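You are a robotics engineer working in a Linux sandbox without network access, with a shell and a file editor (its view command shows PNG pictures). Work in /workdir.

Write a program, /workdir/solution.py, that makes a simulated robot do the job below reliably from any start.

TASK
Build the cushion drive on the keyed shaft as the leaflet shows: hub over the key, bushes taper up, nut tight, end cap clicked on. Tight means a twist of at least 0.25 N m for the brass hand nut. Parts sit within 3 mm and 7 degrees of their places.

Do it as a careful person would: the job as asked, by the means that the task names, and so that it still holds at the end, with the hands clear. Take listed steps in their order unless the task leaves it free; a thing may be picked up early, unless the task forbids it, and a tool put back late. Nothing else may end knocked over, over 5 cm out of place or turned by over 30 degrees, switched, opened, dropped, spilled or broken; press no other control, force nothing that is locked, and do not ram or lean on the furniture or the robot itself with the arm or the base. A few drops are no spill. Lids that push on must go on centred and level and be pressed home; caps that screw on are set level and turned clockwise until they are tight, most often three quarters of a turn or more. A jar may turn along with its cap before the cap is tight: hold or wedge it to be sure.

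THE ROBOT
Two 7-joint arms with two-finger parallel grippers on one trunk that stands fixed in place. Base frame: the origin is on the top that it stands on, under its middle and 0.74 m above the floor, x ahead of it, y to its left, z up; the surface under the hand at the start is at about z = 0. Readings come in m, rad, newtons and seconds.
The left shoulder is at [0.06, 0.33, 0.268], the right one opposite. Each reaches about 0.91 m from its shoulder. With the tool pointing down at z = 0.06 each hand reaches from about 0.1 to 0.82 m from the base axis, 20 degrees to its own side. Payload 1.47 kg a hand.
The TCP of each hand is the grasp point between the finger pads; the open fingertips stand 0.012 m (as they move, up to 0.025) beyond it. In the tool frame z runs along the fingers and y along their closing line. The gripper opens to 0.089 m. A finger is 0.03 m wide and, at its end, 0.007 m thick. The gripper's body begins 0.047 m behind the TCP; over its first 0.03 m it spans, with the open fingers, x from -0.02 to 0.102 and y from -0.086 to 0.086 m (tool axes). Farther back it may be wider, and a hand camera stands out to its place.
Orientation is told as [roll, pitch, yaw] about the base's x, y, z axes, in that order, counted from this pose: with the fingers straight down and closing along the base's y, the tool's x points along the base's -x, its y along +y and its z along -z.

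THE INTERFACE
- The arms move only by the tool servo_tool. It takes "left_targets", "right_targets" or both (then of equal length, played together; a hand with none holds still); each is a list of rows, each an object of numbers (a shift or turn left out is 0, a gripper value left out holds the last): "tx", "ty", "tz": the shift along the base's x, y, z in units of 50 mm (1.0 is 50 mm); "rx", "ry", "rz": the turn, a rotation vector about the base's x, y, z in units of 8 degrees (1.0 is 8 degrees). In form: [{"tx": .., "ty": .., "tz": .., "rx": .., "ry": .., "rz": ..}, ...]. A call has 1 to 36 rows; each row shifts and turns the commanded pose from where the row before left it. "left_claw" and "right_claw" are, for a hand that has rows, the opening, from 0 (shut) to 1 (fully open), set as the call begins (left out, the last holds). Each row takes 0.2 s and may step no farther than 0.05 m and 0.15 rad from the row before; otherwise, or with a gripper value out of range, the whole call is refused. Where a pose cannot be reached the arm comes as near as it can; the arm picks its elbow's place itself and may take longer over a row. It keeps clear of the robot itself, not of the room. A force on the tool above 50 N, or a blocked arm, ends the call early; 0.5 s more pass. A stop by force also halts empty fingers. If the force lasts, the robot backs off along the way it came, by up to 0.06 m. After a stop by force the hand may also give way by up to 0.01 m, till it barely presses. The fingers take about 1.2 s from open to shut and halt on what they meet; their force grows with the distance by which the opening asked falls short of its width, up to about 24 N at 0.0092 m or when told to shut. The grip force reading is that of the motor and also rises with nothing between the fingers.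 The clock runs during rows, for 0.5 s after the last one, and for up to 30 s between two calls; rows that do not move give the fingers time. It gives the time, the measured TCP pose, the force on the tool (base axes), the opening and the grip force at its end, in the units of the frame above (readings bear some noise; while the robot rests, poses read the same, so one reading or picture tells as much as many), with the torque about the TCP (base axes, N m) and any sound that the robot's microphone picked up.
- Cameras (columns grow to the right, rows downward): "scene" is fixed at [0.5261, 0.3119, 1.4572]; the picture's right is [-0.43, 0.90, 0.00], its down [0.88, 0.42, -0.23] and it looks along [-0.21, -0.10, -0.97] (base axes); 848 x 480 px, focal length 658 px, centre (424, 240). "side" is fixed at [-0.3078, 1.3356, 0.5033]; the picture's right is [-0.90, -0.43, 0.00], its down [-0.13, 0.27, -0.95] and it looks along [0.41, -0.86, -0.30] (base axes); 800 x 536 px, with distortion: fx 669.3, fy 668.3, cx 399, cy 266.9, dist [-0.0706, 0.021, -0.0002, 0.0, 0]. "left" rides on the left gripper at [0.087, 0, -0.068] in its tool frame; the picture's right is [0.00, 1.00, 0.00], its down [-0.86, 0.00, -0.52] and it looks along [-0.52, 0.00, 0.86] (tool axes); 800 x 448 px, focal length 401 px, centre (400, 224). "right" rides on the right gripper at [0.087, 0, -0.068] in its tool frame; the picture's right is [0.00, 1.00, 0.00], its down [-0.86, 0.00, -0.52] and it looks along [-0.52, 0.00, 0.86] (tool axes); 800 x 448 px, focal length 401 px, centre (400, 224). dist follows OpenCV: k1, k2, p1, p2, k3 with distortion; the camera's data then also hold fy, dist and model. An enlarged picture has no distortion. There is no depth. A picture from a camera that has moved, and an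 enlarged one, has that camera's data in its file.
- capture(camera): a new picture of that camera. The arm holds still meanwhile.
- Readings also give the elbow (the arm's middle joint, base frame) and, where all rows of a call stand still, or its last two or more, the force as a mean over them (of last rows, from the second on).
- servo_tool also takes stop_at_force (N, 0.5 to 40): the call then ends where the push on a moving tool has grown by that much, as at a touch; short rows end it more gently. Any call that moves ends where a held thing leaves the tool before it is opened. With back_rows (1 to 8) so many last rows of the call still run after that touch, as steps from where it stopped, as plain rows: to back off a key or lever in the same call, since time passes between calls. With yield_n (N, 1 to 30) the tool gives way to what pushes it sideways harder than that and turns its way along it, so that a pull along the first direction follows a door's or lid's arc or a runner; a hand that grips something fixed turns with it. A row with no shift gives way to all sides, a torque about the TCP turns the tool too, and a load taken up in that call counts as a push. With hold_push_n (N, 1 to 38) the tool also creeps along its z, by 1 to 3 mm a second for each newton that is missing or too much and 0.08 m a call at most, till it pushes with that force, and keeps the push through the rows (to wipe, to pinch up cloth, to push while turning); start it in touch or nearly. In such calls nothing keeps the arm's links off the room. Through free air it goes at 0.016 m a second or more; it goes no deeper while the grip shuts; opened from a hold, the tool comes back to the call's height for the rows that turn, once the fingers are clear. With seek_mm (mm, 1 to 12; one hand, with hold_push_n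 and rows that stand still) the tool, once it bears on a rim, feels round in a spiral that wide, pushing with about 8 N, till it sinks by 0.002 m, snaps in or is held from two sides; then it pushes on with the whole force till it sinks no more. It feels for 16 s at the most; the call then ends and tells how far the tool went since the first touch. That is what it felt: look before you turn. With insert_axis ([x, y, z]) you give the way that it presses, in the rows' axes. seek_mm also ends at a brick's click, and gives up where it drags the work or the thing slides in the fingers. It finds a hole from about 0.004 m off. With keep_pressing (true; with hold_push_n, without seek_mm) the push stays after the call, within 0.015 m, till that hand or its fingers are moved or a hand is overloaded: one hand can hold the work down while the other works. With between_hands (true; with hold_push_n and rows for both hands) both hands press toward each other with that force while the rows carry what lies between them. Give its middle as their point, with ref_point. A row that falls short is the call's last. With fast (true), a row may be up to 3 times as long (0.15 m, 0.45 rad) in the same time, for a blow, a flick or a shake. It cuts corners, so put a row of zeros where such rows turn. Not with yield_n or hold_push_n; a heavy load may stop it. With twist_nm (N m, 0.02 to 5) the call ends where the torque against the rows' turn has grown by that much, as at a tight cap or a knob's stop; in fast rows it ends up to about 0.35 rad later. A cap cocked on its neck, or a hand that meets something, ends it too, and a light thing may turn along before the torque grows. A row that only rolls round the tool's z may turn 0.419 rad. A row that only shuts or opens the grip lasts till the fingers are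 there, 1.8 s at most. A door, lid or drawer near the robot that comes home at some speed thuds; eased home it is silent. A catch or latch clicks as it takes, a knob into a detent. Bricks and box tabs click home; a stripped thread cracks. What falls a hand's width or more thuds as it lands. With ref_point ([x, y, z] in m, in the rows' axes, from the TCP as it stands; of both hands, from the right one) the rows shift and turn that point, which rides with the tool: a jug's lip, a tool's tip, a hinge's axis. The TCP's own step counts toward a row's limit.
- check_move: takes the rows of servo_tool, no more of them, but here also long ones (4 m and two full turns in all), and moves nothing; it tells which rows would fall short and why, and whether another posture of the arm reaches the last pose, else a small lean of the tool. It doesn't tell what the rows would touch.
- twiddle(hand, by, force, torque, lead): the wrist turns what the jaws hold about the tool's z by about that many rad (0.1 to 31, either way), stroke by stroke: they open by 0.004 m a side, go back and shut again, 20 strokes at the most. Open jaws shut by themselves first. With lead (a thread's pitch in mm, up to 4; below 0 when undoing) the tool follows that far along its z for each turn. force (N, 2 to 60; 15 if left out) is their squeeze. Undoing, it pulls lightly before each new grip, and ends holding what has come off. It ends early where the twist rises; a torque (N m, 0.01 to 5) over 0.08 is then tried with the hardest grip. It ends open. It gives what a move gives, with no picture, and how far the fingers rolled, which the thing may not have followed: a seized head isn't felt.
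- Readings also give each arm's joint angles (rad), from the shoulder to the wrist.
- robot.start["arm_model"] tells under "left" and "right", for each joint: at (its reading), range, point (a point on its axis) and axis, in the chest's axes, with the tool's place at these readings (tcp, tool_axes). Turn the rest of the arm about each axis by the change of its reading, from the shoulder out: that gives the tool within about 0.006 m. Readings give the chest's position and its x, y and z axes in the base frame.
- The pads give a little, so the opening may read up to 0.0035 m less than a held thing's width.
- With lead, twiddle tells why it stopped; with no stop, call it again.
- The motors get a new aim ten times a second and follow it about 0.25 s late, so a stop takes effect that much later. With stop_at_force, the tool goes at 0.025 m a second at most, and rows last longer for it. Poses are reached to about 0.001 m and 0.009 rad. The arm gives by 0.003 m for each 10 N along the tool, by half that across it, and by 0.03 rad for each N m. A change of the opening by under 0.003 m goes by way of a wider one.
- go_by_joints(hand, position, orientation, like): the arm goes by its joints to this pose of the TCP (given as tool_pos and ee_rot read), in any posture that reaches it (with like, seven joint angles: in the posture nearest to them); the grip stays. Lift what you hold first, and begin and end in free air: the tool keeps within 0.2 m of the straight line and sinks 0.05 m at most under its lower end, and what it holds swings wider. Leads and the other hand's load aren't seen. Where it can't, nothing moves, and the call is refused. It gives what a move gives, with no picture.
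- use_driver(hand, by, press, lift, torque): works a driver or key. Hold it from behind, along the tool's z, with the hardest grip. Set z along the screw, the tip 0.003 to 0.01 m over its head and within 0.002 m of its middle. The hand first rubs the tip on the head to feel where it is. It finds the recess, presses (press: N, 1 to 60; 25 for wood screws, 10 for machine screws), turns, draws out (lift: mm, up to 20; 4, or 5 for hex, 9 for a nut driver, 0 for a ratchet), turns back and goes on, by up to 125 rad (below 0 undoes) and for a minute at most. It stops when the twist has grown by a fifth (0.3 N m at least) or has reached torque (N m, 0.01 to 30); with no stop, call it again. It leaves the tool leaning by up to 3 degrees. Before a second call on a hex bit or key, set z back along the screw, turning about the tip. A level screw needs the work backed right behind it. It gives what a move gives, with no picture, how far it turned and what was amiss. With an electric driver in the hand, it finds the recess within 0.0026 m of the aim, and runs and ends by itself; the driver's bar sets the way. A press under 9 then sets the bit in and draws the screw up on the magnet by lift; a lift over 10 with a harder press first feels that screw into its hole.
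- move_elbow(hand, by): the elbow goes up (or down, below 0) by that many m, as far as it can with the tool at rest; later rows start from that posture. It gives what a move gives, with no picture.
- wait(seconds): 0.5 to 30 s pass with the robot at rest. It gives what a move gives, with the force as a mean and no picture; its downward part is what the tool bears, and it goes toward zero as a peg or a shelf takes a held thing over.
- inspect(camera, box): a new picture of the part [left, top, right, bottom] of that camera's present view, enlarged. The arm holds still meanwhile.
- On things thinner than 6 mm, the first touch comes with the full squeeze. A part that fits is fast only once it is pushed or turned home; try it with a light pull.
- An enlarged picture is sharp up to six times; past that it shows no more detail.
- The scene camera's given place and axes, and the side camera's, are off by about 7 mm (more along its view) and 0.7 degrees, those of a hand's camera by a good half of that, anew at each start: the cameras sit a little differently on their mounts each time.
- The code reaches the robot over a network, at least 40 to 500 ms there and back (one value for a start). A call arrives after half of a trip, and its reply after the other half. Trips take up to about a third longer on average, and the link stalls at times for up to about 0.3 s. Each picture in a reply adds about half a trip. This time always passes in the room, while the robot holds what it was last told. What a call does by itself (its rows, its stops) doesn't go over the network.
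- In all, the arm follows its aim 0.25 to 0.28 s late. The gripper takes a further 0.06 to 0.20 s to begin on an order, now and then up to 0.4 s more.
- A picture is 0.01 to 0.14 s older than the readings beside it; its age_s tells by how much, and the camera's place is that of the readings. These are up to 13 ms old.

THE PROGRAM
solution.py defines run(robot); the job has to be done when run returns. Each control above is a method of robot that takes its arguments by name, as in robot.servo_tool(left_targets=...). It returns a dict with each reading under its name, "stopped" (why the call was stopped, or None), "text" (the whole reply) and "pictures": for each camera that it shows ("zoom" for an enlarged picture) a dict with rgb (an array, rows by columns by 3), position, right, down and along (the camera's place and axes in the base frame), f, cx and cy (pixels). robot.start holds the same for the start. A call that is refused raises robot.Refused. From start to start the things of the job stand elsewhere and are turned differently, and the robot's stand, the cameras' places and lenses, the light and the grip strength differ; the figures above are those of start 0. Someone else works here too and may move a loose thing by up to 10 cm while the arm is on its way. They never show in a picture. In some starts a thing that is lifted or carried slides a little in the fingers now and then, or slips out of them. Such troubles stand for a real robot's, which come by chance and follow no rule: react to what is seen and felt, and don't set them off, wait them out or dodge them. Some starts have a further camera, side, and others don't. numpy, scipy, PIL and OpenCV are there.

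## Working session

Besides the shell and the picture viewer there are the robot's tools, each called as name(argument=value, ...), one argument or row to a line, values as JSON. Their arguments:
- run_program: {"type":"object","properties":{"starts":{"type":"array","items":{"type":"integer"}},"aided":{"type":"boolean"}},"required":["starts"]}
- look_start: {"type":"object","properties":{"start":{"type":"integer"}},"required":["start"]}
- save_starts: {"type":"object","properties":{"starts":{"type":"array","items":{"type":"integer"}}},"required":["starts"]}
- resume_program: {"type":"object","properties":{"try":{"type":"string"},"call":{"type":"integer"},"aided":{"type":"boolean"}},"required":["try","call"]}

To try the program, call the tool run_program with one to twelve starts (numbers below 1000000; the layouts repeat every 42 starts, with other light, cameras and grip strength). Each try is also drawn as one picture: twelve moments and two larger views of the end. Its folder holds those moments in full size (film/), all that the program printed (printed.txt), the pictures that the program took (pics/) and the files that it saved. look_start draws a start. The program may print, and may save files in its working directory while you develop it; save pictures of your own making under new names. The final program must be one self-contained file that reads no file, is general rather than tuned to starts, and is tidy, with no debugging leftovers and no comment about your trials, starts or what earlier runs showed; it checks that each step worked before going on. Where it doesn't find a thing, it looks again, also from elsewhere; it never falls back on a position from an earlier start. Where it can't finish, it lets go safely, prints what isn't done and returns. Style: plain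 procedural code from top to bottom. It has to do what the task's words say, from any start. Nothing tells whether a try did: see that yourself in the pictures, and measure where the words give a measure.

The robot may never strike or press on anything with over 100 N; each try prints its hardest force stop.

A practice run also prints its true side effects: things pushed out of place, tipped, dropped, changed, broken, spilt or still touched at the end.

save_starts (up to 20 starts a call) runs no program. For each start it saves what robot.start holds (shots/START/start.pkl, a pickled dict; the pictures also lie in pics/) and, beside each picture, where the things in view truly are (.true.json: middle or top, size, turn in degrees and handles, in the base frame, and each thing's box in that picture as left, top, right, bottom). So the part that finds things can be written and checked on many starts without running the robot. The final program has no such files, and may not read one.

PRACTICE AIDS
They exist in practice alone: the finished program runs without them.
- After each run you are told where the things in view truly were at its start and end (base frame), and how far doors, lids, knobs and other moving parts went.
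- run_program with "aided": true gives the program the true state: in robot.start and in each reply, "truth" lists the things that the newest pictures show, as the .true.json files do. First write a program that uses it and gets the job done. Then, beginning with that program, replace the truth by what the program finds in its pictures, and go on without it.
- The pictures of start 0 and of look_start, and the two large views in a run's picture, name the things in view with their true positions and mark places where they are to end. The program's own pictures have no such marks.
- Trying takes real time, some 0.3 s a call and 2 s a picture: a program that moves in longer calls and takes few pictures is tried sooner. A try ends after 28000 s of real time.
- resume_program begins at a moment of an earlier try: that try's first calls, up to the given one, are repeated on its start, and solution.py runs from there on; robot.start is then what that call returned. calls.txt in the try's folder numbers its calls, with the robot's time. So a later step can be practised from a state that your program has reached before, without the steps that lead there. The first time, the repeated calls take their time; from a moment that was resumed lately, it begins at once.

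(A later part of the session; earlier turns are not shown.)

```bash
cd /workdir/dev; cat src/50_plan.py
```

```text
# ---------------------------------------------------------------- planning

# The face by which a part is held: its radius and its lowest and highest point, in mm.
FACE = {"hub": (17, 33, 46), "pin": (6, 12, 34.3), "bush": (11, 1, 17), "sleeve": (21, 26, 37),
        "pulley": (26.9, 23.5, 32), "washer": (26, 0.5, 7.5), "spacer": (15.9, 2, 16.5), "nut": (19.6, 4.2, 16.4),
        "cap": (9.5, 1, 13.5)}
PERIOD = {"hub": 360, "pulley": 60}
YAWS = np.arange(0, 360, 15)
YAW_TURNS = turn(np.radians(YAWS)[:, None] * UP)
STEEPEST = np.radians(62)
# A squat part that has to be turned over is let go this far over the bench, to make room for the fingers.
DROP = 0.005
SIGHT_LINE = np.linspace(CAMERA, [0.025, 0, -0.005], 12)


def nearer_hand(point):
    return "left" if point[1] > 0 else "right"


def period(seat):
    """The turn in degrees after which a part fits a seat again; 0 where it fits at any turn."""
    return PERIOD.get(seat["kind"], 0) * seat.get("seated", False)


def grip_width(part):
    return HEIGHT[part["kind"]] if part.get("endwise") else 2 * FACE[part["kind"]][0] * MM


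def holds_of(kind):
    """For each pitch of the tool against a part: the tool's axes, its places in the part's frame and their costs."""
    if kind not in STATE["holds"]:
        radius, low, high = np.array(FACE[kind]) * MM
        line = np.linspace(low, high, 50)[:, None] * UP
        tip, fingers = tip_reach(2 * radius), hand_points(2 * radius + 0.003)
        fingers = fingers[(fingers[:, 1] >= 0) & (fingers[:, 2] > -0.07)]
        tips = grid(0.024, 0.0015, [[0.55, 0, 0], UP]) + UP * (low + high) / 2
        STATE["holds"][kind] = []
        for pitch in np.radians(np.arange(-180, 180, 10)):
            axes = tool_axes(0, pitch)
            local, places = (line - tips[:, None]) @ axes, tips - axes[:, 2] * tip
            touch = (abs(local[..., 0]) < 0.014) & (local[..., 2] < -0.0005) & (local[..., 2] > -0.03)
            length = touch.mean(1) * (high - low)
            enough = min(0.014, high - low)
            fits = length > 0.3 * enough
            fits[fits] = distance_to(make_thing(kind, [0, 0, 0]), fingers @ axes.T + places[fits, None]).min(1) > 0.0011
            costs = 4 * np.maximum(1 - length / enough, 0) ** 2 + length / 0.1 + abs(tips[:, 0]) / 0.02
            if kind in HOLES and abs(axes[0, 2]) > 0.9:
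                # Taken from the side, a heavy wheel needs the fingertips well past its axis.
                costs += np.maximum(0.009 - tips[:, 0] * axes[0, 2], 0) / 0.004
            STATE["holds"][kind].append((axes, places[fits], costs[fits]))
    return STATE["holds"][kind]


def squared_up(part):
    """A part with its frame turned so that y lies level."""
    axis = part["R"][:, 2]
    if abs(axis[2]) > 0.9999:
        axis = part["p"] - SHOULDER[nearer_hand(part["p"])]
    return {**part, "R": turn(UP * heading(axis)) @ turn([0, tilt_of(part), 0])}


def likely_holds(part, seat, coaxial):
    """A few holds at each pitch that keep the fingers off the ground at both ends: (least cost, cost, place, axes)."""
    holds, pad = [], corners(*finger_boxes(grip_width(part))[0])
    for axes, places, costs in holds_of(part["kind"]):
        pads, leans, room = pad @ axes.T + places[:, None], [], 1.0
        for thing in (part, seat):
            ups = thing["R"][2] @ YAW_TURNS
            up = ups[(ups @ axes[:, 2]).argmin()]
            leans.append(np.arccos(np.clip(-up @ axes[:, 2], -1, 1)))
            lowest = (EDGES[part["kind"]][:, :3] @ up).min()
            under = np.clip(thing["p"][2] + lowest - floor_at(middle(thing), STATE["things"]), 0, DROP)
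            room = np.minimum(room, (pads @ up).min(1) - lowest + under)
        fits = (room > 0.0012) & ((abs(places[:, 0]) < 1e-4) & (axes[2, 2] < -0.999) | (not coaxial))
        if max(leans) < STEEPEST and fits.any():
            costs = np.where(fits, costs + np.maximum(1 - room / 0.004, 0), np.inf)
            choices = {(costs + places @ (axes[:, 2] * shallow)).argmin()
                       for shallow in (0, 130, [400, 0, 0], [1500, 0, 0], 500 * UP)}
            holds += [(costs[i] + sum(leans), costs[i], places[i], axes) for i in choices]
    return sorted(holds, key=lambda hold: hold[0])


def end_holds(part):
    """Holds across the two ends of a lying part, deep ones and shallow ones, in the same form."""
    holds, line = [], np.array(OUTLINE[part["kind"]]) * MM
    face = min(line[abs(line[:, 1] - end) < 0.5 * MM, 0].max() for end in (0, HEIGHT[part["kind"]]))
    for extra, depth in ((0, min(RADIUS[part["kind"]] - 0.004, 0.008)), (1.5, 0.001), (3, 0.003 - face)):
        for aside in np.arange(-0.012, 0.013, 0.003):
            for yaw in np.radians([90, 82, 98, -90, -82, -98]):
                axes = tool_axes(heading(part["R"][:, 2]) + yaw)
                place = middle(part) + axes @ [aside, 0, depth - tip_reach(grip_width(part))]
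                cost = abs(aside) / 0.02 + 3 * abs(np.cos(yaw)) + extra
                holds.append((cost, cost, (place - part["p"]) @ part["R"], part["R"].T @ axes))
    return sorted(holds, key=lambda hold: hold[0])


def rate_poses(parts, hold, widths, things, wanted):
    """The tool's poses round parts for one hold, with a cost that is endless where the hand doesn't fit."""
    frames = np.vstack([part["R"] @ YAW_TURNS for part in parts])
    places = frames @ hold[0] + np.repeat([part["p"] for part in parts], len(YAWS), 0)
    axes = frames @ hold[1]
    lean = np.arccos(np.clip(-axes[:, 2, 2], -1, 1))
    gaps = np.where((lean < STEEPEST) & (abs(axes[:, 2, 1]) < 0.1), 1.0, 0.0)
    opened = hand_points(widths[-1])
    for foot in SHOULDER.values():
        if np.linalg.norm(parts[0]["p"] - foot) < 0.25:
            away = np.linalg.norm((opened @ axes.transpose(0, 2, 1) + places[:, None] - foot)[..., :2], axis=2)
            gaps *= away.min(1) > STAND_ROOM
    for points, back in ((finger_points(widths[-1]), 0), (hand_points(*widths), 0), (opened, 0.03)):
        fits = gaps > 0.001
        if fits.any():
            gaps[fits] = np.minimum(gaps[fits], clearance(points - UP * back, places[fits], axes[fits], things))
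    hidden = clearance(SIGHT_LINE, places, axes, known("shaft")) < 0.012
    return places, axes, np.where(gaps > 0.001, lean + hidden + 2 * np.maximum(1 - gaps / wanted, 0) ** 2, np.inf)


def alike(places, axes, pose):
    """Which of these poses of the tool are much the same as another one."""
    return (np.linalg.norm(places - pose[0], axis=1) < 0.03) & (np.sum(axes * pose[1], (1, 2)) > 2.9)


def rate_reach(hand, places, axes, costs, banned):
    """Add how hard the poses are for an arm to reach, and their failed grasps; gives the wrist's angles too."""
    costs, wrist = costs + sum(1.5 * alike(places, axes, pose) for pose in STATE["failed"]), np.zeros(len(costs))
    for bad_hand, pose in banned:
        if bad_hand == hand:
            costs[alike(places, axes, pose)] = np.inf
    reach = np.linalg.norm((places - 0.27 * axes[:, :, 2] - SHOULDER[hand])[:, :2], axis=1)
    fits = np.isfinite(costs) & (reach > 0.13) & (reach < 0.68)
    costs[~fits] = np.inf
    if fits.any():
        places, axes, reach = places[fits], axes[fits], reach[fits]
        joints, room = inverse(hand, places, axes)
        (points, spins), pole = forward(hand, joints)[2:], known("pole")[0]
        links = np.linspace(points[:, 3], points[:, 4], 10)
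        from_pole = np.linalg.norm(((links - pole["p"]) @ pole["R"])[..., :2], axis=2).min(0)
        links = np.vstack([links, np.linspace(points[:, 5], points[:, 6], 6)[:4]])
        housing = np.vstack([links[-4:], [points[:, 5] + side * spins[:, 5] for side in (-0.04, 0.04)]])
        swept = np.vstack([links, housing, housing - 0.07 * axes[:, :, 2]])
        from_things = np.min([swept[..., 2]] + [distance_to(thing, swept) for thing in STATE["things"]
                                                if thing["kind"] not in ("stand", "post", "pole")], axis=(0, 1))
        links = np.vstack([links, np.linspace(points[:, 5], places, 6), [places + axes @ CAMERA / 2]])
        from_other = np.linalg.norm((links - SHOULDER[OTHER[hand]])[..., :2], axis=2).min(0)
        clear = ((from_pole > 0.11) & (from_other > OTHER_ROOM) & (from_things > 0.065) & (room > 0.02)
                 & (elbow_room(points, spins) > ELBOW_ROOM))
        costs[fits] += (np.where(clear, 0, np.inf)
                        + 0.04 / np.maximum(room, 0.02) + 0.3 * abs(joints[:, 4]) + abs(reach - 0.3) / 2
                        + 10 * np.maximum(0.2 - reach, 0) + 4 * np.maximum(reach - 0.5, 0)
                        + 10 * np.maximum(0.26 - from_other, 0))
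        wrist[fits] = joints[:, 6]
    return costs, wrist


def plan_transfer(part, seats, banned=(), coaxial=False):
    """Choose hand, pose and opening for taking a part to one of the seats; None where there is no way."""
    width, others, part = grip_width(part), all_but(part), part if period(seats[0]) else squared_up(part)
    matched = np.tile((YAWS[:, None] - YAWS) % (period(seats[0]) or 15) == 0, len(seats))
    openings = [(0, [width, width + 0.014]), (0.6, [width, width + 0.007]), (0.8, np.linspace(width, OPEN, 7))]
    best = {"cost": np.inf}
    for least, hold_cost, *hold in end_holds(part) if part.get("endwise") else likely_holds(part, seats[0], coaxial):
        if 1.3 * least + 0.4 > best["cost"]:
            break
        puts, put_costs = None, {}
        for extra, widths in openings:
            if least + extra + 0.4 > best["cost"]:
                break
            picks = rate_poses([part], hold, widths, others, 0.007)
            for hand in SHOULDER:
                pick_cost, pick_wrist = rate_reach(hand, *picks, banned)
                if hold_cost + extra + pick_cost.min() >= best["cost"]:
                    continue
                puts = puts or rate_poses(seats, hold, [width, width + 0.006], others, 0.004)
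                put_cost, put_wrist = put_costs[hand] = put_costs.get(hand) or rate_reach(hand, *puts, banned)
                costs = np.where(matched, pick_cost[:, None] + put_cost, np.inf) + hold_cost + extra
                costs += 0.15 * abs(pick_wrist[:, None] - put_wrist) + 0.3 * STATE["parked"][hand]
                i, j = np.unravel_index(costs.argmin(), costs.shape)
                if costs[i, j] < best["cost"]:
                    best = {"cost": costs[i, j], "hand": hand, "opening": widths[-1], "seats": seats,
                            "pick": (picks[0][i], picks[1][i])}
    return best if "hand" in best else None


def plan_put(hand, part, seats, banned):
    """The best seat for the part in a hand and the tool's pose there; None where there is none."""
    (place, axes), width, frame = tool_pose(hand), grip_width(part), part["R"]
    if not period(seats[0]) and not part.get("endwise"):
        frame = frame @ turn(UP * (heading(axes[:, 1] @ frame) + np.pi / 2))
    hold = (place - part["p"]) @ frame, frame.T @ axes
    nearly = [{**seat, "p": seat["p"] + UP * 0.002} for seat in seats]
    puts = rate_poses(nearly, hold, [width, width + 0.006], all_but(part), 0.004)
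    costs, wrist = rate_reach(hand, *puts, banned)
    costs += np.where(np.tile(YAWS % (period(seats[0]) or 15), len(seats)), np.inf, 0)
    best = (costs + 0.15 * abs(wrist - reading(hand, "joint angles")[6])).argmin()
    return (seats[best // len(YAWS)], (puts[0][best], puts[1][best])) if np.isfinite(costs[best]) else None


def resting_places(part, tilt):
    """Roomy places on the bench, within easy reach of one arm or both, for setting a part down at a tilt."""
    spots = grid(0.52, 0.02) + [0.3, 0, 0]
    spots = spots[abs(spots[:, 0] - 0.32) < 0.17]
    room = np.min([distance_to(thing, spots + UP * 0.01) for thing in all_but(part)], axis=0)
    worth = np.minimum(room, 0.09) - 0.03 * np.linalg.norm(spots - part["p"], axis=1)
    awkward = [np.maximum(abs(np.linalg.norm(spots - foot, axis=1) - 0.39) - 0.08, 0) for foot in SHOULDER.values()]
    drop = DROP * (part["kind"] not in ("pin", *HOLES) and abs(tilt - tilt_of(part)) > 0.5)
    yaws = np.radians(np.arange(0, 360, 45 if 0 < tilt < np.pi else 360))
    return [{**resting(part["kind"], spots[best], tilt, yaw, drop), "drop": drop} for yaw in yaws
            for best in {(worth - penalty).argmax() for penalty in (*awkward, sum(awkward))}]


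def landed(place):
    """Where a part comes to rest that is let go at a place; a wheel that stands aslant on its rim falls flat."""
    if place["kind"] in HOLES and tilt_of(place) > 0.1:
        return make_thing(place["kind"], place["p"] * [1, 1, 0])
    return {**place, "p": place["p"] - UP * place.get("drop", 0)}


def resting_tilts(kind):
    """The tilts at which a part is set down: upright, lying and upside down; a wheel only so that it ends upright."""
    return np.radians([0, 42, 52] if kind in HOLES else [0, LYING[kind], 180])


def plan_onward(part, banned=(), stages=1):
    """A plan to the drive; with more stages, else to set the part down upright, or else lying."""
    plan = plan_transfer(part, seats_for(part["kind"]), banned, part["kind"] == "nut")
    for tilt in resting_tilts(part["kind"])[:stages - 1]:
        plan = plan or plan_transfer(part, resting_places(part, tilt), banned)
    return plan


def plan_by_bench(part, stages, banned):
    """A plan to set a part down at one of the places from which it is easiest to take onward."""
    places = resting_places(part, resting_tilts(part["kind"])[stages - 1])
    if not plan_transfer(part, places, banned):
        return None
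    things, STATE["things"] = STATE["things"], all_but(part)
    plans = [plan_onward(landed(place), banned, stages) for place in places]
    STATE["things"], costs = things, np.array([plan["cost"] if plan else np.inf for plan in plans])
    plan = None
    for limit in (costs.min() + 0.8, np.inf):
        good = [place for place, cost in zip(places, costs) if cost < limit]
        plan = plan or (plan_transfer(part, good, banned) if good else None)
    return plan
```

```bash
cd /workdir/dev; cat src/70_handle.py
```

```text
# ---------------------------------------------------------------- handling

def aligned(tool, part, seat):
    """The tool's pose that brings the held part to a seat by the smallest turn."""
    rotation = Rotation.align_vectors(seat["R"][:, 2], part["R"][:, 2])[0].as_matrix()
    if period(seat):
        twist = heading(seat["R"][:, 0]) - heading(rotation @ part["R"][:, 0])
        rotation = turn(UP * wrap(twist, np.radians(period(seat)))) @ rotation
    return seat["p"] + rotation @ (tool[0] - part["p"]), rotation @ tool[1]


def holding(hand, part):
    return -0.005 < reading(hand, "width") - grip_width(part) < 0.002


def inspect_part(hand, part):
    """Measure a part from close by, and which way round it is; tells whether it is there."""
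    views, kind, blockers = [look(hand)], part["kind"], things_near(all_but(part), part["p"])
    standing, spot, others = abs(part["R"][2, 2]) > 0.999, middle(part) * [1, 1, 0], []
    if not standing:
        views = [search_view(views[0], kind, blockers)]
    seen = polish(views, sweep(views, part, grid(0.003, 0.0005), blockers), ON_BENCH, blockers)
    if standing or kind in SQUAT:
        others.append(fit_standing(views, kind, spot, all_but(part)))
    if kind in SQUAT and seen["merit"] < SQUAT_SURE:
        others.append(fit_fallen(views, kind, spot, all_but(part)))
    if not standing and kind not in EITHER_WAY:
        others.append(polish(views, sweep(views, flipped(part), grid(0.005, 0.0005), blockers), ON_BENCH, blockers))
    seen = max([seen, *others], key=lambda pose: pose["merit"] + 0.04 * (pose is seen))
    if seen["merit"] > 0.3:
        part.update(face_the_key(views, seen) if kind == "hub" else seen)
    return seen["merit"] > 0.3


def choose_plan(part, banned, aside=False):
    """A plan straight to the drive, or else to a place on the bench where the part is easier to take."""
    part["endwise"], tilts = False, resting_tilts(part["kind"])
    plan = None if aside else plan_onward(part, banned)
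    for stages, tilt in enumerate(tilts, 1):
        if aside:
            plan = plan or plan_transfer(part, resting_places(part, tilt), banned)
        else:
            plan = plan or plan_by_bench(part, stages, banned)
    if plan is None and part["kind"] not in HOLES and abs(tilt_of(part) - tilts[1]) < 0.2:
        part["endwise"] = True
        plan = plan_transfer(part, resting_places(part, tilts[1]), banned)
    return plan


def in_the_way(part, banned):
    """A loose neighbour without which the part could be taken."""
    things = STATE["things"]
    loose = [thing for thing in things_near(all_but(part), part["p"], 0.2)
             if thing["kind"] in COUNT and not thing.get("seated") and not misses(thing)]
    for other in sorted(loose, key=lambda thing: np.linalg.norm(thing["p"] - part["p"])):
        STATE["things"] = all_but(other)
        plan, STATE["things"] = choose_plan(part, banned), things
        if plan:
            return other
    return None


def draw_out(part):
    """Where the fingers can't get round a part, draw it toward open room under the shut fingertips."""
    hand, others, ways = nearer_hand(part["p"]), all_but(part), 0.035 * level(np.radians(YAWS))
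    way = ways[np.mean([np.min([distance_to(thing, middle(part) + ways * share) for thing in others], axis=0)
                        for share in (0.5, 1)], axis=0).argmax()]
    skin = skin_of(part)
    tops = skin[skin[:, 2] > skin[:, 2].max() - 0.0007]
    tops = np.vstack([tops.mean(0), tops[::1 + len(tops) // 12]])
    places = np.repeat(tops + UP * tip_reach(0), len(YAWS), 0)
    axes = np.tile(YAW_TURNS @ DOWN, (len(tops), 1, 1))
    gaps = np.min([clearance(hand_points(0), places + way * share, axes, others) for share in (0, 0.5, 1)], axis=0)
    costs = abs(axes[:, :, 1] @ unit(way)) + np.linalg.norm(places - places[0], axis=1) / 0.02
    costs = rate_reach(hand, places, axes, np.where(gaps > 0.001, costs, np.inf), ())[0]
    place, axes = places[costs.argmin()], axes[costs.argmin()]
    if np.isfinite(costs.min()) and travel(hand, raised((place, axes), 0.07), 0):
        ease_to(hand, raised((place, axes), 0.004), 0.001)
        move(hand, [raised(STATE["aim"][hand], -0.007)], stop_at_force=3)
        if STATE["reading"]["stopped"]:
            move(hand, [(STATE["aim"][hand][0] + way, axes)], speed=0.02, hold_push_n=4)
        move(hand, [raised(STATE["aim"][hand], 0.07)], speed=0.1)


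def approach(part, aside):
    """Plan, go over the part and measure it, till the plan stands; None where there is none for now."""
    banned = []
    for _ in range(10):
        plan = choose_plan(part, banned, aside)
        if plan is None:
            other = not aside and in_the_way(part, banned)
            if other:
                return transfer(other, aside=True)
            if misses(part):
                draw_out(part)
            return lose(part)
        hand, pick, before = plan["hand"], plan["pick"], dict(part)
        if travel(hand, backed(pick, 0.07), plan["opening"]):
            if not inspect_part(hand, part) and not misses(part):
                return lose(part)
            plan["pick"] = aligned(pick, before, {**part, "seated": "seated" in plan["seats"][0]})
            if np.linalg.norm(plan["pick"][0] - pick[0]) > 0.004 or np.sum(plan["pick"][1] * pick[1]) < 2.99:
                continue
            if within_reach(hand, plan["pick"]):
                return plan
        banned.append((hand, pick))
    return None


def grasp(plan, part):
    """Close the fingers on a part and lift it; tells whether they hold it."""
    hand, pick = plan["hand"], plan["pick"]
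    move(hand, [backed(pick, 0.02)], speed=0.1)
    if ease_to(hand, pick, 0.001) or np.linalg.norm(reading(hand, "tool_pos") - pick[0]) < 0.004:
        set_fingers(hand, 0)
        if holding(hand, part):
            place, axes = tool_pose(hand)
            across = axes[:, 1]
            if not part["endwise"]:
                part["R"] = turn(np.cross(across, part["R"][:, 2]) * (across @ part["R"][:, 2])) @ part["R"]
            part["p"] = part["p"] + across * ((place - middle(part)) @ across)
            STATE["held"][hand] = part
            rises = [seat["p"][2] + hover_over(seat) - part["p"][2] for seat in plan["seats"]
                     if np.linalg.norm((seat["p"] - part["p"])[:2]) < 0.008]
            lifted = raised(pick, max([0.012 * (plan["opening"] < OPEN), *rises]))
            move(hand, [lifted, backed(lifted, 0.04)], speed=0.1)
            # A part that stood aslant may swing in the fingers as it comes free.
            if abs(wrap(tilt_of(part), np.pi / 2)) > 0.2:
                measure_held(look(hand), part)
            return True
    STATE["failed"].append(pick)
    set_fingers(hand, plan["opening"])
    move(hand, [backed(pick, 0.07)], speed=0.1)
    return False


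def carry(hand, part, goal):
    """Carry the held part low and slowly to a pose of the tool; tells whether it got there."""
    (place, axes), things = tool_pose(hand), all_but(part)
    points = np.vstack([hand_points(grip_width(part)), (skin_of(part, 3) - place) @ axes])
    lowest = max(0.04 - (points @ axes.T)[:, 2].min(), wrist_height(axes), wrist_height(goal[1]))
    heights = np.arange(lowest, 0.36, 0.03)
    rising = [raised((place, axes), least=height) for height in heights]
    headroom = np.minimum.accumulate(clearance(points, *map(np.array, zip(*rising)), things))
    way = find_way(hand, goal, heights[headroom > min(headroom[0], 0) - 0.002], points, things, 0.015, detours=True)
    return bool(way) and move(hand, lowered([(place, axes), *way, goal], points, things, 0.018)[1:], speed=0.15)


def measure_held(view, part):
    """Measure how a part lies in the fingers; tells whether it lies about as it was taken."""
    axes, before, blockers = view["tool"][1], dict(part), known("shaft")
    still = refine([view], part, np.array([0.001, 0.0003, 0, 0, 0, 0.02]), blockers, axes, (4, 3, 2, 1.5, 1))
    merits = [max(merit([view], still, blockers), 0.15)]
    # Seen end-on, a part shows neither its tilt nor its depth in the fingers.
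    sideways = abs(unit(camera_of(view)[0] - middle(part)) @ part["R"][:, 2]) < 0.92
    pivot = part["p"] + part["R"][:, 2] * np.mean(FACE[part["kind"]][1:]) * MM
    slid = [{**part, "p": pivot + rotation @ (part["p"] - pivot), "R": rotation @ part["R"]}
            for rotation in turn(grid(0.52 * sideways if merits[0] > 0.18 else 1.5, 0.087, [axes[:, 1]]))]
    slid += [] if part["kind"] in EITHER_WAY else [flipped(part)]
    slid = [sweep([view], pose, grid(0.009, 0.00075, axes.T[::2][:1 + sideways]), blockers) for pose in slid]
    play = np.array([0.002, 0.0003, 0.002 * sideways, 0.003, 0.05 * sideways, 0.02])
    slid = [refine([view], pose, play, blockers, axes)
            for pose in sorted(slid, key=lambda pose: -np.nansum(match([view], pose, blockers)))[:3]]
    # The farther a part would have had to slide and turn, the better the picture has to bear that out.
    merits += [merit([view], pose, blockers) - 0.05 - 8 * np.linalg.norm(middle(pose) - middle(part))
               - 0.2 * np.linalg.norm(np.cross(pose["R"][:, 2], part["R"][:, 2])) for pose in slid]
    part.update([still, *slid][np.argmax(merits)], merit=max(merits))
    return np.linalg.norm(part["p"] - before["p"]) < 0.004 and part["R"][:, 2] @ before["R"][:, 2] > 0.997


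def follow_hub(views):
    """The hub has some play on the key: turn it, with its pins and bushes, as the pictures show."""
    group = [part for kind in ("hub", "pin", "bush") for part in known(kind, True)]
    centre, turns = group[0]["p"], turn(grid(0.12, 0.005, [UP]))
    total = np.zeros(len(turns))
    for view in views:
        for part in group:
            points, _, normals = visible_edges(view, part, things_near(all_but(part), centre, 0.1))
            if len(points):
                total += edge_strength(view, project(view, centre + (points - centre) @ turns.transpose(0, 2, 1)),
                                       normals).sum(1)
    rotation = turns[total.argmax()]
    for part in group:
        part.update(p=centre + rotation @ (part["p"] - centre), R=rotation @ part["R"])


def measure_seat(view, held, seat):
    """Measure the hub under a pin, or the pin under a bush, once more; gives the seat anew."""
    if not seat.get("seated") or held["kind"] not in ("pin", "bush"):
        return seat
    follow_hub([view])
    under = min(known("hub" if held["kind"] == "pin" else "pin", True),
                key=lambda thing: np.linalg.norm(thing["p"] - seat["p"]))
    play = np.array([0.0002, 0.0002, 0, 0, 0, 0.03] if held["kind"] == "pin" else [0.0005, 0.0005, 0, 0, 0, 0])
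    under.update(refine([view], under, play, things_near(all_but(under), held["p"]), widths=(3, 2, 1.5, 1)))
    return min(seats_for(held["kind"]), key=lambda other: np.linalg.norm(other["p"] - seat["p"]))


def entry_over(seat):
    """How far over its seat a part first has to fit."""
    return ENTRY[seat["kind"]] - seat["p"][2] if seat.get("seated") else 0.008


def hover_over(seat):
    """How far over its seat a part is carried."""
    on_shaft = seat.get("seated") and COUNT[seat["kind"]] == 1
    return HEIGHT["shaft"] + 0.012 - seat["p"][2] if on_shaft else entry_over(seat) + 0.018


def lower(hand, part, height, force=8):
    """Lower the held part straight down till its foot is at a height or it bears."""
    move(hand, [raised(STATE["aim"][hand], height - part["p"][2])], stop_at_force=force)


def insert(hand, part, seat):
    """Lower the held part onto its seat, feeling for the way in where it bears; tells whether it is down."""
    place, axes = tool_pose(hand)
    ready = raised(aligned((place, axes), part, seat), entry_over(seat) + 0.0035)
    if hover_over(seat) > entry_over(seat) + 0.025:
        move(hand, [raised(ready, hover_over(seat) - entry_over(seat) - 0.01)], speed=0.05)
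    ease_to(hand, ready, 0.0004, (part["p"] - place) @ axes)
    if not holding(hand, part) or part["p"][2] > seat["p"][2] + entry_over(seat) + 0.006:
        return False
    lower(hand, part, seat["p"][2] - 0.003)
    for spiral in (2, 4) if seat.get("seated") else ():
        if holding(hand, part) and part["p"][2] > seat["p"][2] + 0.003:
            move(hand, [STATE["aim"][hand]], hold_push_n=10, seek_mm=spiral, insert_axis=[0, 0, -1])
    off = part["p"] - seat["p"]
    return holding(hand, part) and off[2] < 0.003 and np.linalg.norm(off[:2]) < 0.006


def centre_on_key(hand, pulley, seat):
    """Turn the held pulley, and the hub with it, to the middle of the key's play; gives the seat anew."""
    seat = {**seat, "R": turn(UP * heading(known("shaft")[0]["R"][:, 0]))}
    move(hand, [aligned(STATE["aim"][hand], pulley, {**seat, "p": pulley["p"]})])
    return seat


def release(hand):
    """Open the fingers as far as there is room, and draw them off upward."""
    part, (place, axes) = STATE["held"].pop(hand), tool_pose(hand)
    widths = grip_width(part) + np.array([0.006, 0.010, 0.014, 0.020])
    gaps = np.hstack([clearance(finger_points(width), place[None], axes[None], all_but(part)) for width in widths])
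    move(hand, [(place, axes)], width=widths[gaps >= min(gaps[0] - 0.001, 0.005)][-1])
    move(hand, [raised(STATE["aim"][hand], 0.075)], speed=0.1)


def deliver(hand, part, seats):
    """Bring the held part to one of the seats and leave it there; tells whether that worked."""
    banned = []
    for _ in range(5):
        choice = holding(hand, part) and plan_put(hand, part, seats, banned)
        if not choice:
            break
        seat, put = choice
        if not carry(hand, part, raised(put, hover_over(seat))):
            banned.append((hand, put))
            continue
        view = look(hand)
        if not measure_held(view, part):
            continue
        seat = measure_seat(view, part, seat)
        if insert(hand, part, seat):
            if part["kind"] == "pulley" and seat.get("seated"):
                seat = centre_on_key(hand, part, seat)
            release(hand)
            part.update(landed(seat), merit=0.4)
            return True
        if holding(hand, part):
            move(hand, [raised(put, hover_over(seat))], speed=0.05)
    return False


def put_down(hand, part):
    """Free the hand of a part that can't be fitted now; tells whether it was set down at a known place."""
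    if any(deliver(hand, part, resting_places(part, tilt)) for tilt in resting_tilts(part["kind"])):
        return True
    if holding(hand, part):
        lower(hand, part, 0.0, force=5)
    release(hand)
    return False


def check_seated(hand, part):
    """Look whether a part sits home; one that is caught higher up counts as loose, one that is gone is sought."""
    views = [look(hand)]
    if part["kind"] in ("pin", "bush"):
        follow_hub(views)
    seen = fit_on_seat(views, part, all_but(part))
    if seen["merit"] < 0.25 or not seen["seated"]:
        seen = fit_on_seat(views + look_at(hand, middle(part), CLOSE_BY), part, all_but(part))
    part.update(seen)
    if seen["merit"] < 0.2:
        lose(part)


def transfer(part, aside=False):
    """Make one attempt to bring a part to the drive, or to set it aside."""
    part["attempts"] = part.get("attempts", 0) + 1
    plan = approach(part, aside)
    if plan is None:
        return
    hand = plan["hand"]
    if not grasp(plan, part):
        lose(part)
    elif deliver(hand, part, plan["seats"]):
        if part.get("seated"):
            check_seated(hand, part)
    elif not put_down(hand, part):
        lose(part)


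# ---------------------------------------------------------------- the job

TIGHT, PITCH = 0.3, 1.5
# The height of the nut's foot when it is screwed down on the spacer.
NUT_DOWN = 0.099


def drive_hand():
    return nearer_hand(known("shaft")[0]["p"])


def next_part(kind):
    """The loose part to take next: awkward ones first, while there is room on the hub, then the nearest."""
    busy = "right" if STATE["parked"]["left"] else "left"
    return min(known(kind, False), key=lambda part: (
        (part.get("attempts", 0) + misses(part)) // 2, tilt_of(part) < 0.1 and part["p"][2] < 0.02,
        np.linalg.norm(part["p"] - SHOULDER[nearer_hand(part["p"])]) > 0.17,
        np.linalg.norm(part["p"] - SHOULDER[busy])))


def fit_all(kind):
    """Bring all parts of a kind to their seats."""
    STATE["step"], searches = kind, 0
    for _ in range(2 * COUNT[kind] + 8):
        if known(kind, False):
            transfer(next_part(kind))
        elif len(known(kind)) < COUNT[kind] and searches < 3:
            searches += 1
            find_again(kind, known("shaft")[0]["p"] + level(2.1 * searches) * 0.12)
    if len(known(kind, True)) < COUNT[kind]:
        raise RuntimeError(f"a {kind} could not be {'fitted' if known(kind, False) else 'found'}")


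def measure_bushes():
    """Measure all bushes anew, so that the pulley's holes meet them; any that isn't home is fitted again."""
    views = look_at(drive_hand(), known("shaft")[0]["p"] + UP * 0.05, CLOSE_BY)
    follow_hub(views)
    for bush in known("bush", True):
        seen = fit_on_seat(views, bush, all_but(bush))
        if seen["merit"] > 0.25:
            bush.update(seen)
    fit_all("bush")


def over_shaft(hand, height, width):
    """The tool upright on the shaft's axis, its fingertips at a height."""
    place = known("shaft")[0]["p"] + UP * (height + tip_reach(width))
    return place, tool_axes(heading(place - SHOULDER[hand]))


def measure_height(hand, part):
    """Look from over the shaft how high a part sits on it."""
    if not travel(hand, over_shaft(hand, 0.16, 0.054), 0.054):
        raise RuntimeError("the shaft is out of reach")
    views = [look(hand)]
    part["p"] = known("shaft")[0]["p"] + UP * part["p"][2]
    part["p"] = sweep(views, part, grid(0.012, 0.0002, [UP]))["p"]
    return part["p"][2]


def try_twist(hand):
    """Grip the nut and turn on in small steps; gives the twist that it bears with the hand at rest."""
    set_fingers(hand, 0)
    for _ in range(20):
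        place, axes = STATE["aim"][hand]
        move(hand, [(place, turn(-UP * 0.008) @ axes)])
        twist = abs(reading(hand, "moment")[2])
        if twist > TIGHT:
            break
    set_fingers(hand, 0.054)
    return twist


def tighten_nut():
    """Screw the nut down till it is on the spacer and the wrist measures the twist."""
    hand, nut = drive_hand(), known("nut")[0]
    for _ in range(6):
        pose = over_shaft(hand, measure_height(hand, nut) + 0.005, grip_width(nut))
        if ease_to(hand, pose, 0.0006):
            stopped = call("twiddle", hand=hand, by=22, torque=TIGHT + 0.05, lead=PITCH)["stopped"]
            settle(hand, pose, exact=False)
            twist = try_twist(hand) if stopped else 0.0
            if twist > TIGHT and measure_height(hand, nut) < NUT_DOWN + 0.003:
                return twist
    raise RuntimeError("the nut did not come tight")


def press_cap():
    """Press on the cap with the shut fingers, unless it has snapped on already."""
    hand, cap = drive_hand(), known("cap")[0]
    for force in (10, 20, 30):
        if not STATE["snapped"]:
            top = measure_height(hand, cap) + HEIGHT["cap"]
            set_fingers(hand, 0)
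            move(hand, [over_shaft(hand, top - 0.015, 0)], stop_at_force=force)
            move(hand, [raised(STATE["aim"][hand], 0.03)], speed=0.05)
    if not STATE["snapped"]:
        raise RuntimeError("the cap was not heard to click")


def let_go():
    """Set down what is still held, and take both hands away."""
    for hand, part in list(STATE["held"].items()):
        put_down(hand, part)
    for hand in SHOULDER:
        if not STATE["parked"][hand] and not park(hand):
            move(hand, [raised(STATE["aim"][hand], least=0.3)])


def begin(robot):
    STATE.update(robot=robot, reading=robot.start, held={}, holds={}, misses=[], failed=[], surveys=[], snapped=False,
                 step=None, parked={"left": False, "right": False}, barred={"left": [], "right": []})
    STATE["aim"] = {hand: tool_pose(hand) for hand in SHOULDER}
    STATE["things"] = [make_thing("stand", foot) for foot in SHOULDER.values()]
    STATE["things"] += [make_thing("post", [0, 0, 0]), make_thing("pole", [-0.012, 0, 0.11], turn([0, -0.22, 0]))]


def run(robot):
    begin(robot)
    left_to_do = list(SEAT)
    try:
        study_bench()
        for kind in SEAT:
            if kind == "pulley":
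                measure_bushes()
            fit_all(kind)
            if kind == "nut":
                print(f"The nut is tight: {tighten_nut():.2f} N m.")
            if kind == "cap":
                press_cap()
            left_to_do.remove(kind)
        print("The drive is built.")
    except Exception as trouble:
        print(f"Not done: {', '.join(left_to_do)}; {trouble}.")
    let_go()
```

```bash
cd /workdir/dev; cat src/10_shapes.py src/60_job.py
```

```text
"""Build the cushion drive: hub, pins, bushes, sleeve, pulley, washer, spacer, nut and cap."""
import re

import cv2
import numpy as np
from scipy import ndimage
from scipy.optimize import least_squares
from scipy.spatial.transform import Rotation

MM = 0.001
UP = np.array([0.0, 0.0, 1.0])

# ---------------------------------------------------------------- shapes

# Outlines of the turned parts: (radius, height) in mm, up the outside and down the bore.
OUTLINE = {
    "shaft": [(0, 16), (20, 16), (20, 26.3), (10, 26.3), (10, 95), (8.5, 96.5), (4.6, 96.5), (4.6, 125.5),
              (3.9, 126), (3.9, 128.4), (0, 128.4)],
    "hub": [(10.3, 0), (52.8, 0), (52.8, 7.8), (17, 8), (17, 45.9), (16.4, 46.5), (11.3, 46.5), (10.3, 45.4)],
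    "pin": [(0, 0), (3.7, 0), (4.9, 1.2), (4.9, 7.4), (9, 7.4), (9, 11.2), (6, 11.4), (6, 34.3), (4.8, 35.5),
            (0, 35.5)],
    "bush": [(7, 0.1), (11, 0.1), (11, 17), (9, 21), (6.8, 21), (6.3, 20.5), (6.3, 0.9)],
    "sleeve": [(17.3, 0.3), (26, 0.3), (26, 4), (21, 4), (21, 37.2), (20.4, 37.8), (18.2, 37.8), (17.3, 37)],
    "pulley": [(23.5, 0), (64.6, 0), (65.6, 1.2), (65.6, 3.5), (58.5, 9.7), (65.6, 16), (65.6, 18), (26.9, 18),
               (26.9, 32), (26, 33), (21.3, 32.8), (21.3, 2.2)],
    "washer": [(11.6, 0), (26, 0), (26, 7.4), (25.4, 8), (11.3, 8), (10.3, 7), (10.3, 1.3)],
    "spacer": [(12.5, 0), (14.6, 0), (15.9, 1.4), (15.9, 16.5), (15.4, 17), (11.2, 17), (10.3, 16), (10.3, 2.8)],
    "nut": [(5.9, 0), (13.6, 0), (14, 4.2), (19.8, 4.2), (19.8, 16.4), (5.7, 16.4), (5.1, 15.8), (5.1, 0.8)],
    "cap": [(5.8, 0), (9.5, 0), (9.5, 13.5), (5.6, 16.7), (0, 16.7), (0, 12), (5.1, 12), (5.1, 0.8)],
    "stand": [(0, 0), (64, 0), (64, 12), (47, 14), (47, 140), (58, 160), (58, 320), (0, 320)],
    "post": [(0, 0), (50, 0), (50, 45), (40, 45), (40, 95), (0, 95)],
    "pole": [(0, 0), (18, 0), (18, 500), (0, 500)],
}
HEIGHT = {kind: max(z for _, z in line) * MM for kind, line in OUTLINE.items()}
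RADIUS = {kind: max(r for r, _ in line) * MM for kind, line in OUTLINE.items()}
EITHER_WAY = ("washer", "spacer")
# The six holes of hub and pulley: radius, chamfer and height of their face, in mm.
HOLES = {"hub": (5.2, 0.6, 8), "pulley": (11.7, 0.1, 18)}
HOLE_CIRCLE = 0.042
HOLE_ANGLES = np.radians(np.arange(30, 360, 60))
# In the leaflet's order: the height of each part's foot when it is home, and where it first has to fit.
SEAT = {"hub": 0.0277, "pin": 0.0283, "bush": 0.0395, "sleeve": 0.0357, "pulley": 0.0397, "washer": 0.0742,
        "spacer": 0.0822, "nut": 0.108, "cap": 0.120}
ENTRY = {"hub": 0.0965, "pin": 0.0357, "bush": 0.0638, "sleeve": 0.0742, "pulley": 0.0735, "washer": 0.0965,
         "spacer": 0.0965, "nut": 0.1284, "cap": 0.1284}
# Fixtures are boxes (low corner, high corner) in their own frames; the wall's frame is at the shaft.
BOXES = {
    "shaft": np.array([[-65, -75, 0], [65, 75, 16]]) * MM,
    "rack": np.array([[-18, -148.5, 0], [18, 148.5, 14.5]]) * MM,
    "leaflet": np.array([[0, -210, 5], [150, 210, 302]]) * MM,
    "stand": np.array([[-100, -35, 0], [0, 35, 55]]) * MM,
    "post": np.array([[-135, -32, 82], [64, 32, 112]]) * MM,
    "wall": np.array([[460, -1500, 0], [800, 1500, 1500]]) * MM,
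}
SCREWS = np.array([[x, y, 17] for x in (-53, 53) for y in (-63, 63)]) * MM
CELL, RIM = 0.25, 75
# The gripper's palm, body, control box, camera, camera stalk and wrist, in the tool frame.
BODY = np.array([[[-20, -48, -77], [20, 48, -47]], [[-36, -50, -170], [36, 50, -77]],
                 [[-58, -20, -116], [-30, 20, -80]], [[74, -14, -96], [108, 14, -60]],
                 [[36, -8, -125], [80, 8, -88]], [[-48, -48, -300], [48, 48, -170]]]) * MM


def unit(vector):
    return vector / (np.linalg.norm(vector, axis=-1, keepdims=True) + 1e-12)


def turn(vector):
    return Rotation.from_rotvec(vector).as_matrix()


def turn_between(first, second):
    return Rotation.from_matrix(second @ np.swapaxes(first, -1, -2)).as_rotvec()


def wrap(angle, period=2 * np.pi):
    return (angle + period / 2) % period - period / 2


def level(angle):
    return np.stack([np.cos(angle), np.sin(angle), 0 * np.asarray(angle)], -1)


def heading(vector):
    return np.arctan2(vector[..., 1], vector[..., 0])


def make_thing(kind, place, axes=np.eye(3)):
    """A thing's frame lies in the middle of its foot, with z along its axis."""
    return {"kind": kind, "p": np.array(place, float), "R": axes}


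def middle(thing):
    return thing["p"] + thing["R"][:, 2] * HEIGHT[thing["kind"]] / 2


def flipped(thing):
    """A part end for end."""
    return {**thing, "p": 2 * middle(thing) - thing["p"], "R": thing["R"] * [1, -1, -1]}


def tilt_of(thing):
    return np.arccos(np.clip(thing["R"][2, 2], -1, 1))


def corners(low, high):
    return np.stack(np.meshgrid(*np.column_stack([low, high])), -1).reshape(-1, 3)


def distance_table(kind):
    """Signed distance to a part's outline over (height, radius)."""
    line = np.array(OUTLINE[kind], float)
    line[line[:, 0] == 0, 0] = -2
    size = ((line.max(0) + [RIM, 2 * RIM]) / CELL).astype(int)
    solid = np.zeros(size[::-1], np.uint8)
    cv2.fillPoly(solid, [np.round((line + [0, RIM]) / CELL).astype(np.int32)], 1)
    return (ndimage.distance_transform_edt(1 - solid) - ndimage.distance_transform_edt(solid) + solid) * CELL * MM


DISTANCE = {kind: distance_table(kind) for kind in OUTLINE}


def box_distance(points, low, high):
    out = np.maximum(low - points, points - high)
    return np.linalg.norm(np.maximum(out, 0), axis=-1) + np.minimum(out.max(-1), 0)


def distance_to(thing, points):
    """Signed distance from points to a thing."""
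    kind = thing["kind"]
    local = (points - thing["p"]) @ thing["R"]
    if kind not in OUTLINE:
        return box_distance(local, *BOXES[kind])
    table = DISTANCE[kind]
    radius = np.hypot(local[..., 0], local[..., 1])
    row = np.clip((local[..., 2] / MM + RIM) / CELL + 0.5, 0, table.shape[0] - 1).astype(int)
    column = np.minimum(radius / MM / CELL + 0.5, table.shape[1] - 1).astype(int)
    distance = table[row, column]
    if kind in HOLES:
        angle = wrap(heading(local) - HOLE_ANGLES[0], np.pi / 3)
        off = np.hypot(radius * np.cos(angle) - HOLE_CIRCLE, radius * np.sin(angle))
        distance = np.maximum(distance, (HOLES[kind][0] + HOLES[kind][1] / 2) * MM - off)
    if kind in BOXES:
        distance = np.minimum(distance, box_distance(local, *BOXES[kind]))
    return distance


def ring(radius, height, centre=(0, 0, 0)):
    """Points and tangents of a level circle, sizes in mm."""
    angle = np.linspace(0, 2 * np.pi, int(np.clip(radius * 4, 20, 72)), endpoint=False)
    return np.hstack([(level(angle) * radius + UP * height) * MM + centre, level(angle + np.pi / 2)])


def stroke(start, end, count):
    """Points and tangents of a straight edge."""
    start, end = np.array(start, float), np.array(end, float)
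    points = start + (np.arange(count)[:, None] + 0.5) / count * (end - start)
    return np.hstack([points, np.tile(unit(end - start), (count, 1))])


def frame_edges(ends, count):
    return [stroke(ends[i - 1], ends[i], count) for i in range(len(ends))]


def fixed_edges(kind):
    """The creases of a thing, as points and tangents in its own frame."""
    edges = [ring(r, z) for r, z in OUTLINE.get(kind, []) if r > 0]
    if kind in HOLES:
        radius, chamfer, face = HOLES[kind]
        for centre in level(HOLE_ANGLES) * HOLE_CIRCLE:
            edges += [ring(radius + chamfer, face, centre), ring(radius, face - chamfer, centre)]
    if kind in BOXES:
        (x0, y0, z0), (x1, y1, z1) = BOXES[kind]
        if kind == "leaflet":
            edges += frame_edges([(x0, y0, z0), (x0, y1, z0), (x0, y1, z1), (x0, y0, z1)], 60)
        else:
            edges += frame_edges([(x0, y0, z1), (x1, y0, z1), (x1, y1, z1), (x0, y1, z1)], 30)
    if kind == "shaft":
        edges += [ring(r, 0, screw) for screw in SCREWS for r in (2.3, 4.3)]
    return np.vstack(edges)


EDGES = {kind: fixed_edges(kind) for kind in {**OUTLINE, **BOXES}}


def skin_of(thing, step=1):
    """Points on a thing's creases, in the base frame."""
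    return EDGES[thing["kind"]][::step, :3] @ thing["R"].T + thing["p"]


def outline_edges(thing, eye):
    """Creases and silhouette lines of a thing as seen from a point, in the base frame."""
    seen_from = (eye - thing["p"]) @ thing["R"]
    away, bearing = np.hypot(*seen_from[:2]), heading(seen_from)
    edges = [EDGES[thing["kind"]]]
    line = np.array(OUTLINE.get(thing["kind"], [(0, 0)])) * MM
    for (r0, z0), (r1, z1) in zip(line[:-1], line[1:]):
        if z1 - z0 > 3 * MM:
            cosine = (r0 + (r1 - r0) / (z1 - z0) * (seen_from[2] - z0)) / (away + 1e-9)
            if abs(cosine) < 0.9:
                for side in level(bearing + np.array([-1, 1]) * np.arccos(cosine)):
                    count = int(min((z1 - z0) / (1.2 * MM), 24))
                    edges.append(stroke(side * r0 + UP * z0, side * r1 + UP * z1, count))
    edges = np.vstack(edges)
    return edges[:, :3] @ thing["R"].T + thing["p"], edges[:, 3:] @ thing["R"].T


def tip_reach(width):
    """How far the fingertips stand beyond the TCP at this opening."""
    return -0.030 + np.sqrt(0.055 ** 2 - (width / 2 - 0.009) ** 2)


def finger_boxes(width):
    """Pads, finger backs and links as boxes in the tool frame."""
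    half, tip = width / 2, tip_reach(width)
    boxes = np.array([[[-0.015, half, tip - 0.045], [0.015, half + 0.007, tip]],
                      [[-0.012, half + 0.005, tip - 0.06], [0.012, half + 0.014, tip - 0.012]],
                      [[-0.015, half + 0.004, tip - 0.075], [0.015, half + 0.024, tip - 0.042]],
                      [[-0.008, half + 0.01, tip - 0.095], [0.008, half / 1.25 + 0.051, tip - 0.06]]])
    return np.vstack([boxes, np.sort(boxes * [1, -1, 1], axis=1)])



# ---------------------------------------------------------------- surveying

COUNT = {"pulley": 1, "hub": 1, "washer": 1, "sleeve": 1, "cap": 1, "nut": 1, "spacer": 1, "bush": 6, "pin": 6}
# Camera places for seeing the whole bench: bearing from the shoulder, distance, height and pitch.
SURVEY = [(100, 0.40, 0.38, -10), (55, 0.50, 0.40, -20), (30, 0.38, 0.37, 0), (20, 0.52, 0.42, -25),
          (-20, 0.52, 0.42, -25), (-50, 0.40, 0.38, -10), (-85, 0.34, 0.38, 0)]
# Camera places round a point, wide and close: side, pitch and distance.
ROUND_ABOUT = [(100, 0, 0.29), (0, -10, 0.31), (-100, 0, 0.29)]
CLOSE_BY = [(90, 0, 0.24), (-90, 0, 0.24)]
PLATE_YAWS = np.radians(np.arange(-90, 90, 6))


def known(kind, seated=None):
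    return [thing for thing in STATE["things"]
            if thing["kind"] == kind and seated in (None, thing.get("seated", False))]


def all_but(part):
    return [thing for thing in STATE["things"] if thing is not part]


def seats_for(kind):
    """The free places of the drive for a kind of part."""
    shaft = known("shaft")[0]
    spots, yaw = [shaft["p"]], heading(shaft["R"][:, 0]) * (kind == "hub")
    if kind == "pin":
        spots = [hub["p"] + hub["R"] @ spot for hub in known("hub", True) for spot in level(HOLE_ANGLES) * HOLE_CIRCLE]
    elif kind == "bush":
        spots = [pin["p"] for pin in known("pin", True)]
    elif kind == "pulley":
        bearings = np.array([heading(bush["p"] - shaft["p"]) for bush in known("bush", True)])
        yaw = np.angle(np.exp(6j * (bearings - HOLE_ANGLES[0])).sum()) / 6
    return [{**make_thing(kind, spot * [1, 1, 0] + UP * SEAT[kind], turn(UP * yaw)), "seated": True} for spot in spots
            if all(np.linalg.norm((spot - part["p"])[:2]) > 0.015 for part in known(kind, True))]


def survey(hand):
    """Pictures of an arm's half of the bench, each time from somewhat other places."""
    views, offset = [], [0, 12, -10][STATE["surveys"].count(hand) % 3]
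    STATE["surveys"].append(hand)
    for bearing, distance, height, pitch in SURVEY:
        bearing = OUTWARD[hand] * np.radians(bearing + offset)
        axes = tool_axes(bearing, np.radians(pitch))
        place = SHOULDER[hand] + UP * height - axes @ CAMERA
        if any(travel(hand, (place + level(bearing) * distance * share, axes)) for share in (1, 0.8, 0.6)):
            views.append(look(hand))
    return views


def look_at(hand, point, stations):
    """Pictures of a point from stations: side counted from the arm's bearing, pitch and distance."""
    views = []
    for side, pitch, distance in stations:
        axes = tool_axes(heading(point - SHOULDER[hand]) + np.radians(side), np.radians(pitch))
        if travel(hand, (point - axes @ (CAMERA + distance * unit(np.array([-0.37, 0, 0.93]))), axes)):
            views.append(look(hand))
    return views


def note(fixture):
    """Keep a fixture's newest pose, if it was found."""
    if fixture:
        STATE["things"] = [thing for thing in STATE["things"] if thing["kind"] != fixture["kind"]] + [fixture]


def note_wall(shaft):
    """The plate lies square on the bench, and the room's wall stands behind it."""
    note(make_thing("wall", shaft["p"], turn(UP * wrap(heading(shaft["R"][:, 0]), np.pi))))


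def find_wall():
    """Before an arm swings out, look for the plate; if need be the hands tip back under their wrists for it."""
    for _ in range(3):
        found = [find_fixture([look(camera)], "shaft", PLATE_YAWS) for camera in STATE["mount"]]
        found = [shaft for shaft in found if shaft and shaft["merit"] > 0.15]
        if found:
            return note_wall(max(found, key=lambda shaft: shaft["merit"]))
        for hand in SHOULDER:
            place, axes = tool_pose(hand)
            tipped = turn([0, 0.2, 0]) @ axes
            move(hand, [(place + 0.27 * (tipped - axes)[:, 2], tipped)])


def find_shaft():
    """Survey the bench till the shaft is found; gives the pictures."""
    views = []
    for _ in range(3):
        views += survey("right") + survey("left")
        shaft = find_fixture(views, "shaft", PLATE_YAWS)
        if shaft:
            note(shaft)
            note_wall(shaft)
            return views
    raise RuntimeError("the shaft was not found")


def measure_camera(hand, views):
    """Measure a camera's mount on the shaft's plate; adds its pictures to the views and gives the shaft's pose."""
    shaft = known("shaft")[0]
    for side in (100, 60, 140):
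        views += look_at(hand, shaft["p"] + UP * 0.017, [(-side, 0, 0.28), (100 - side, -20, 0.29), (side, 0, 0.28)])
        own = [view for view in views if view["hand"] == hand]
        measured = measure_mount(hand, views_of(own, shaft["p"], 12), shaft)
        if measured:
            return measured
    raise RuntimeError(f"the {hand} camera could not be measured on the plate")


def study_bench():
    """Find the shaft and the leaflet, measure both cameras' mounts, then find all things exactly."""
    find_wall()
    views, shaft, square = find_shaft(), known("shaft")[0], heading(known("wall")[0]["R"][:, 0])
    leaflet = "leaflet", square + np.radians(np.arange(-30, 30, 3)), np.radians(30)
    note(find_fixture(views, *leaflet))
    left, right = measure_camera("left", views), measure_camera("right", views)
    shaft.update(left, p=(left["p"] + right["p"]) / 2)
    shaft.update(face_the_key(views_of(views, shaft["p"], 6), shaft))
    note(find_fixture(views, *leaflet))
    note(find_fixture(views, "rack", np.radians(np.arange(-90, 90, 3))))
    for kind, count in COUNT.items():
        STATE["things"] += best_parts(fit_on_bench(views, kind, count, STATE["things"]), STATE["things"])[:count]
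    for hub in known("hub"):
        hub.update(face_the_key(views_of(views, hub["p"]), hub))


def misses(part):
    """How often a part was looked or reached for in vain at this place."""
    return sum(np.linalg.norm(middle(part) - place) < 0.008 for place in STATE["misses"])


def likeliest(parts):
    """The best of several sightings with its worth, which each miss at that place lessens."""
    return max([(part["merit"] * 0.8 ** misses(part), part) for part in parts], key=lambda pair: pair[0],
               default=(0.0, None))


def sightings_on_things(views, kind, near):
    """Poses of a part that has come to rest on the things near a place, or on its own seat."""
    things = STATE["things"]
    carriers = [thing for thing in things if thing["kind"] in ("shaft", "rack", *HOLES)
                and distance_to(thing, near * [1, 1, 0]) < 0.1 and tilt_of(thing) < 0.1]
    parts = best_parts([pose for carrier in carriers for pose in fit_perched(views, kind, carrier, things)], things)
    if kind == STATE["step"] and any(carrier["kind"] == "shaft" for carrier in carriers):
        nearest = views_of(views, known("shaft")[0]["p"] + UP * 0.05, 3)
        parts += [fit_on_seat(nearest, seat, things) for seat in seats_for(kind)]
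    return [part for part in parts if part["merit"] > 0.25]


def find_again(kind, near):
    """Look for a missing part: round the place where it was last, round the drive, then over the whole bench."""
    hand, things, views, parts = nearer_hand(near), STATE["things"], [], []
    for place, enough in ((near, 0.34), (known("shaft")[0]["p"], 0.3), (hand, 0.3), (OTHER[hand], 0.0)):
        close = not isinstance(place, str)
        taken = look_at(hand, place * [1, 1, 0] + UP * 0.02, ROUND_ABOUT) if close else survey(place)
        views += [search_view(view, kind, things) for view in taken]
        if not views:
            continue
        parts += best_parts(fit_on_bench(views, kind, COUNT[kind] - len(known(kind)), things), things)
        if close and likeliest(parts)[0] < 0.5:
            parts += sightings_on_things(views, kind, place)
        worth, part = likeliest(parts)
        if worth > enough:
            things.append(face_the_key(views_of(views, part["p"]), part) if kind == "hub" else part)
            return


def lose(part):
    """A part is not where it was thought to be: forget it and look for it."""
    STATE["things"] = all_but(part)
    STATE["misses"].append(middle(part))
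    find_again(part["kind"], part["p"])
```

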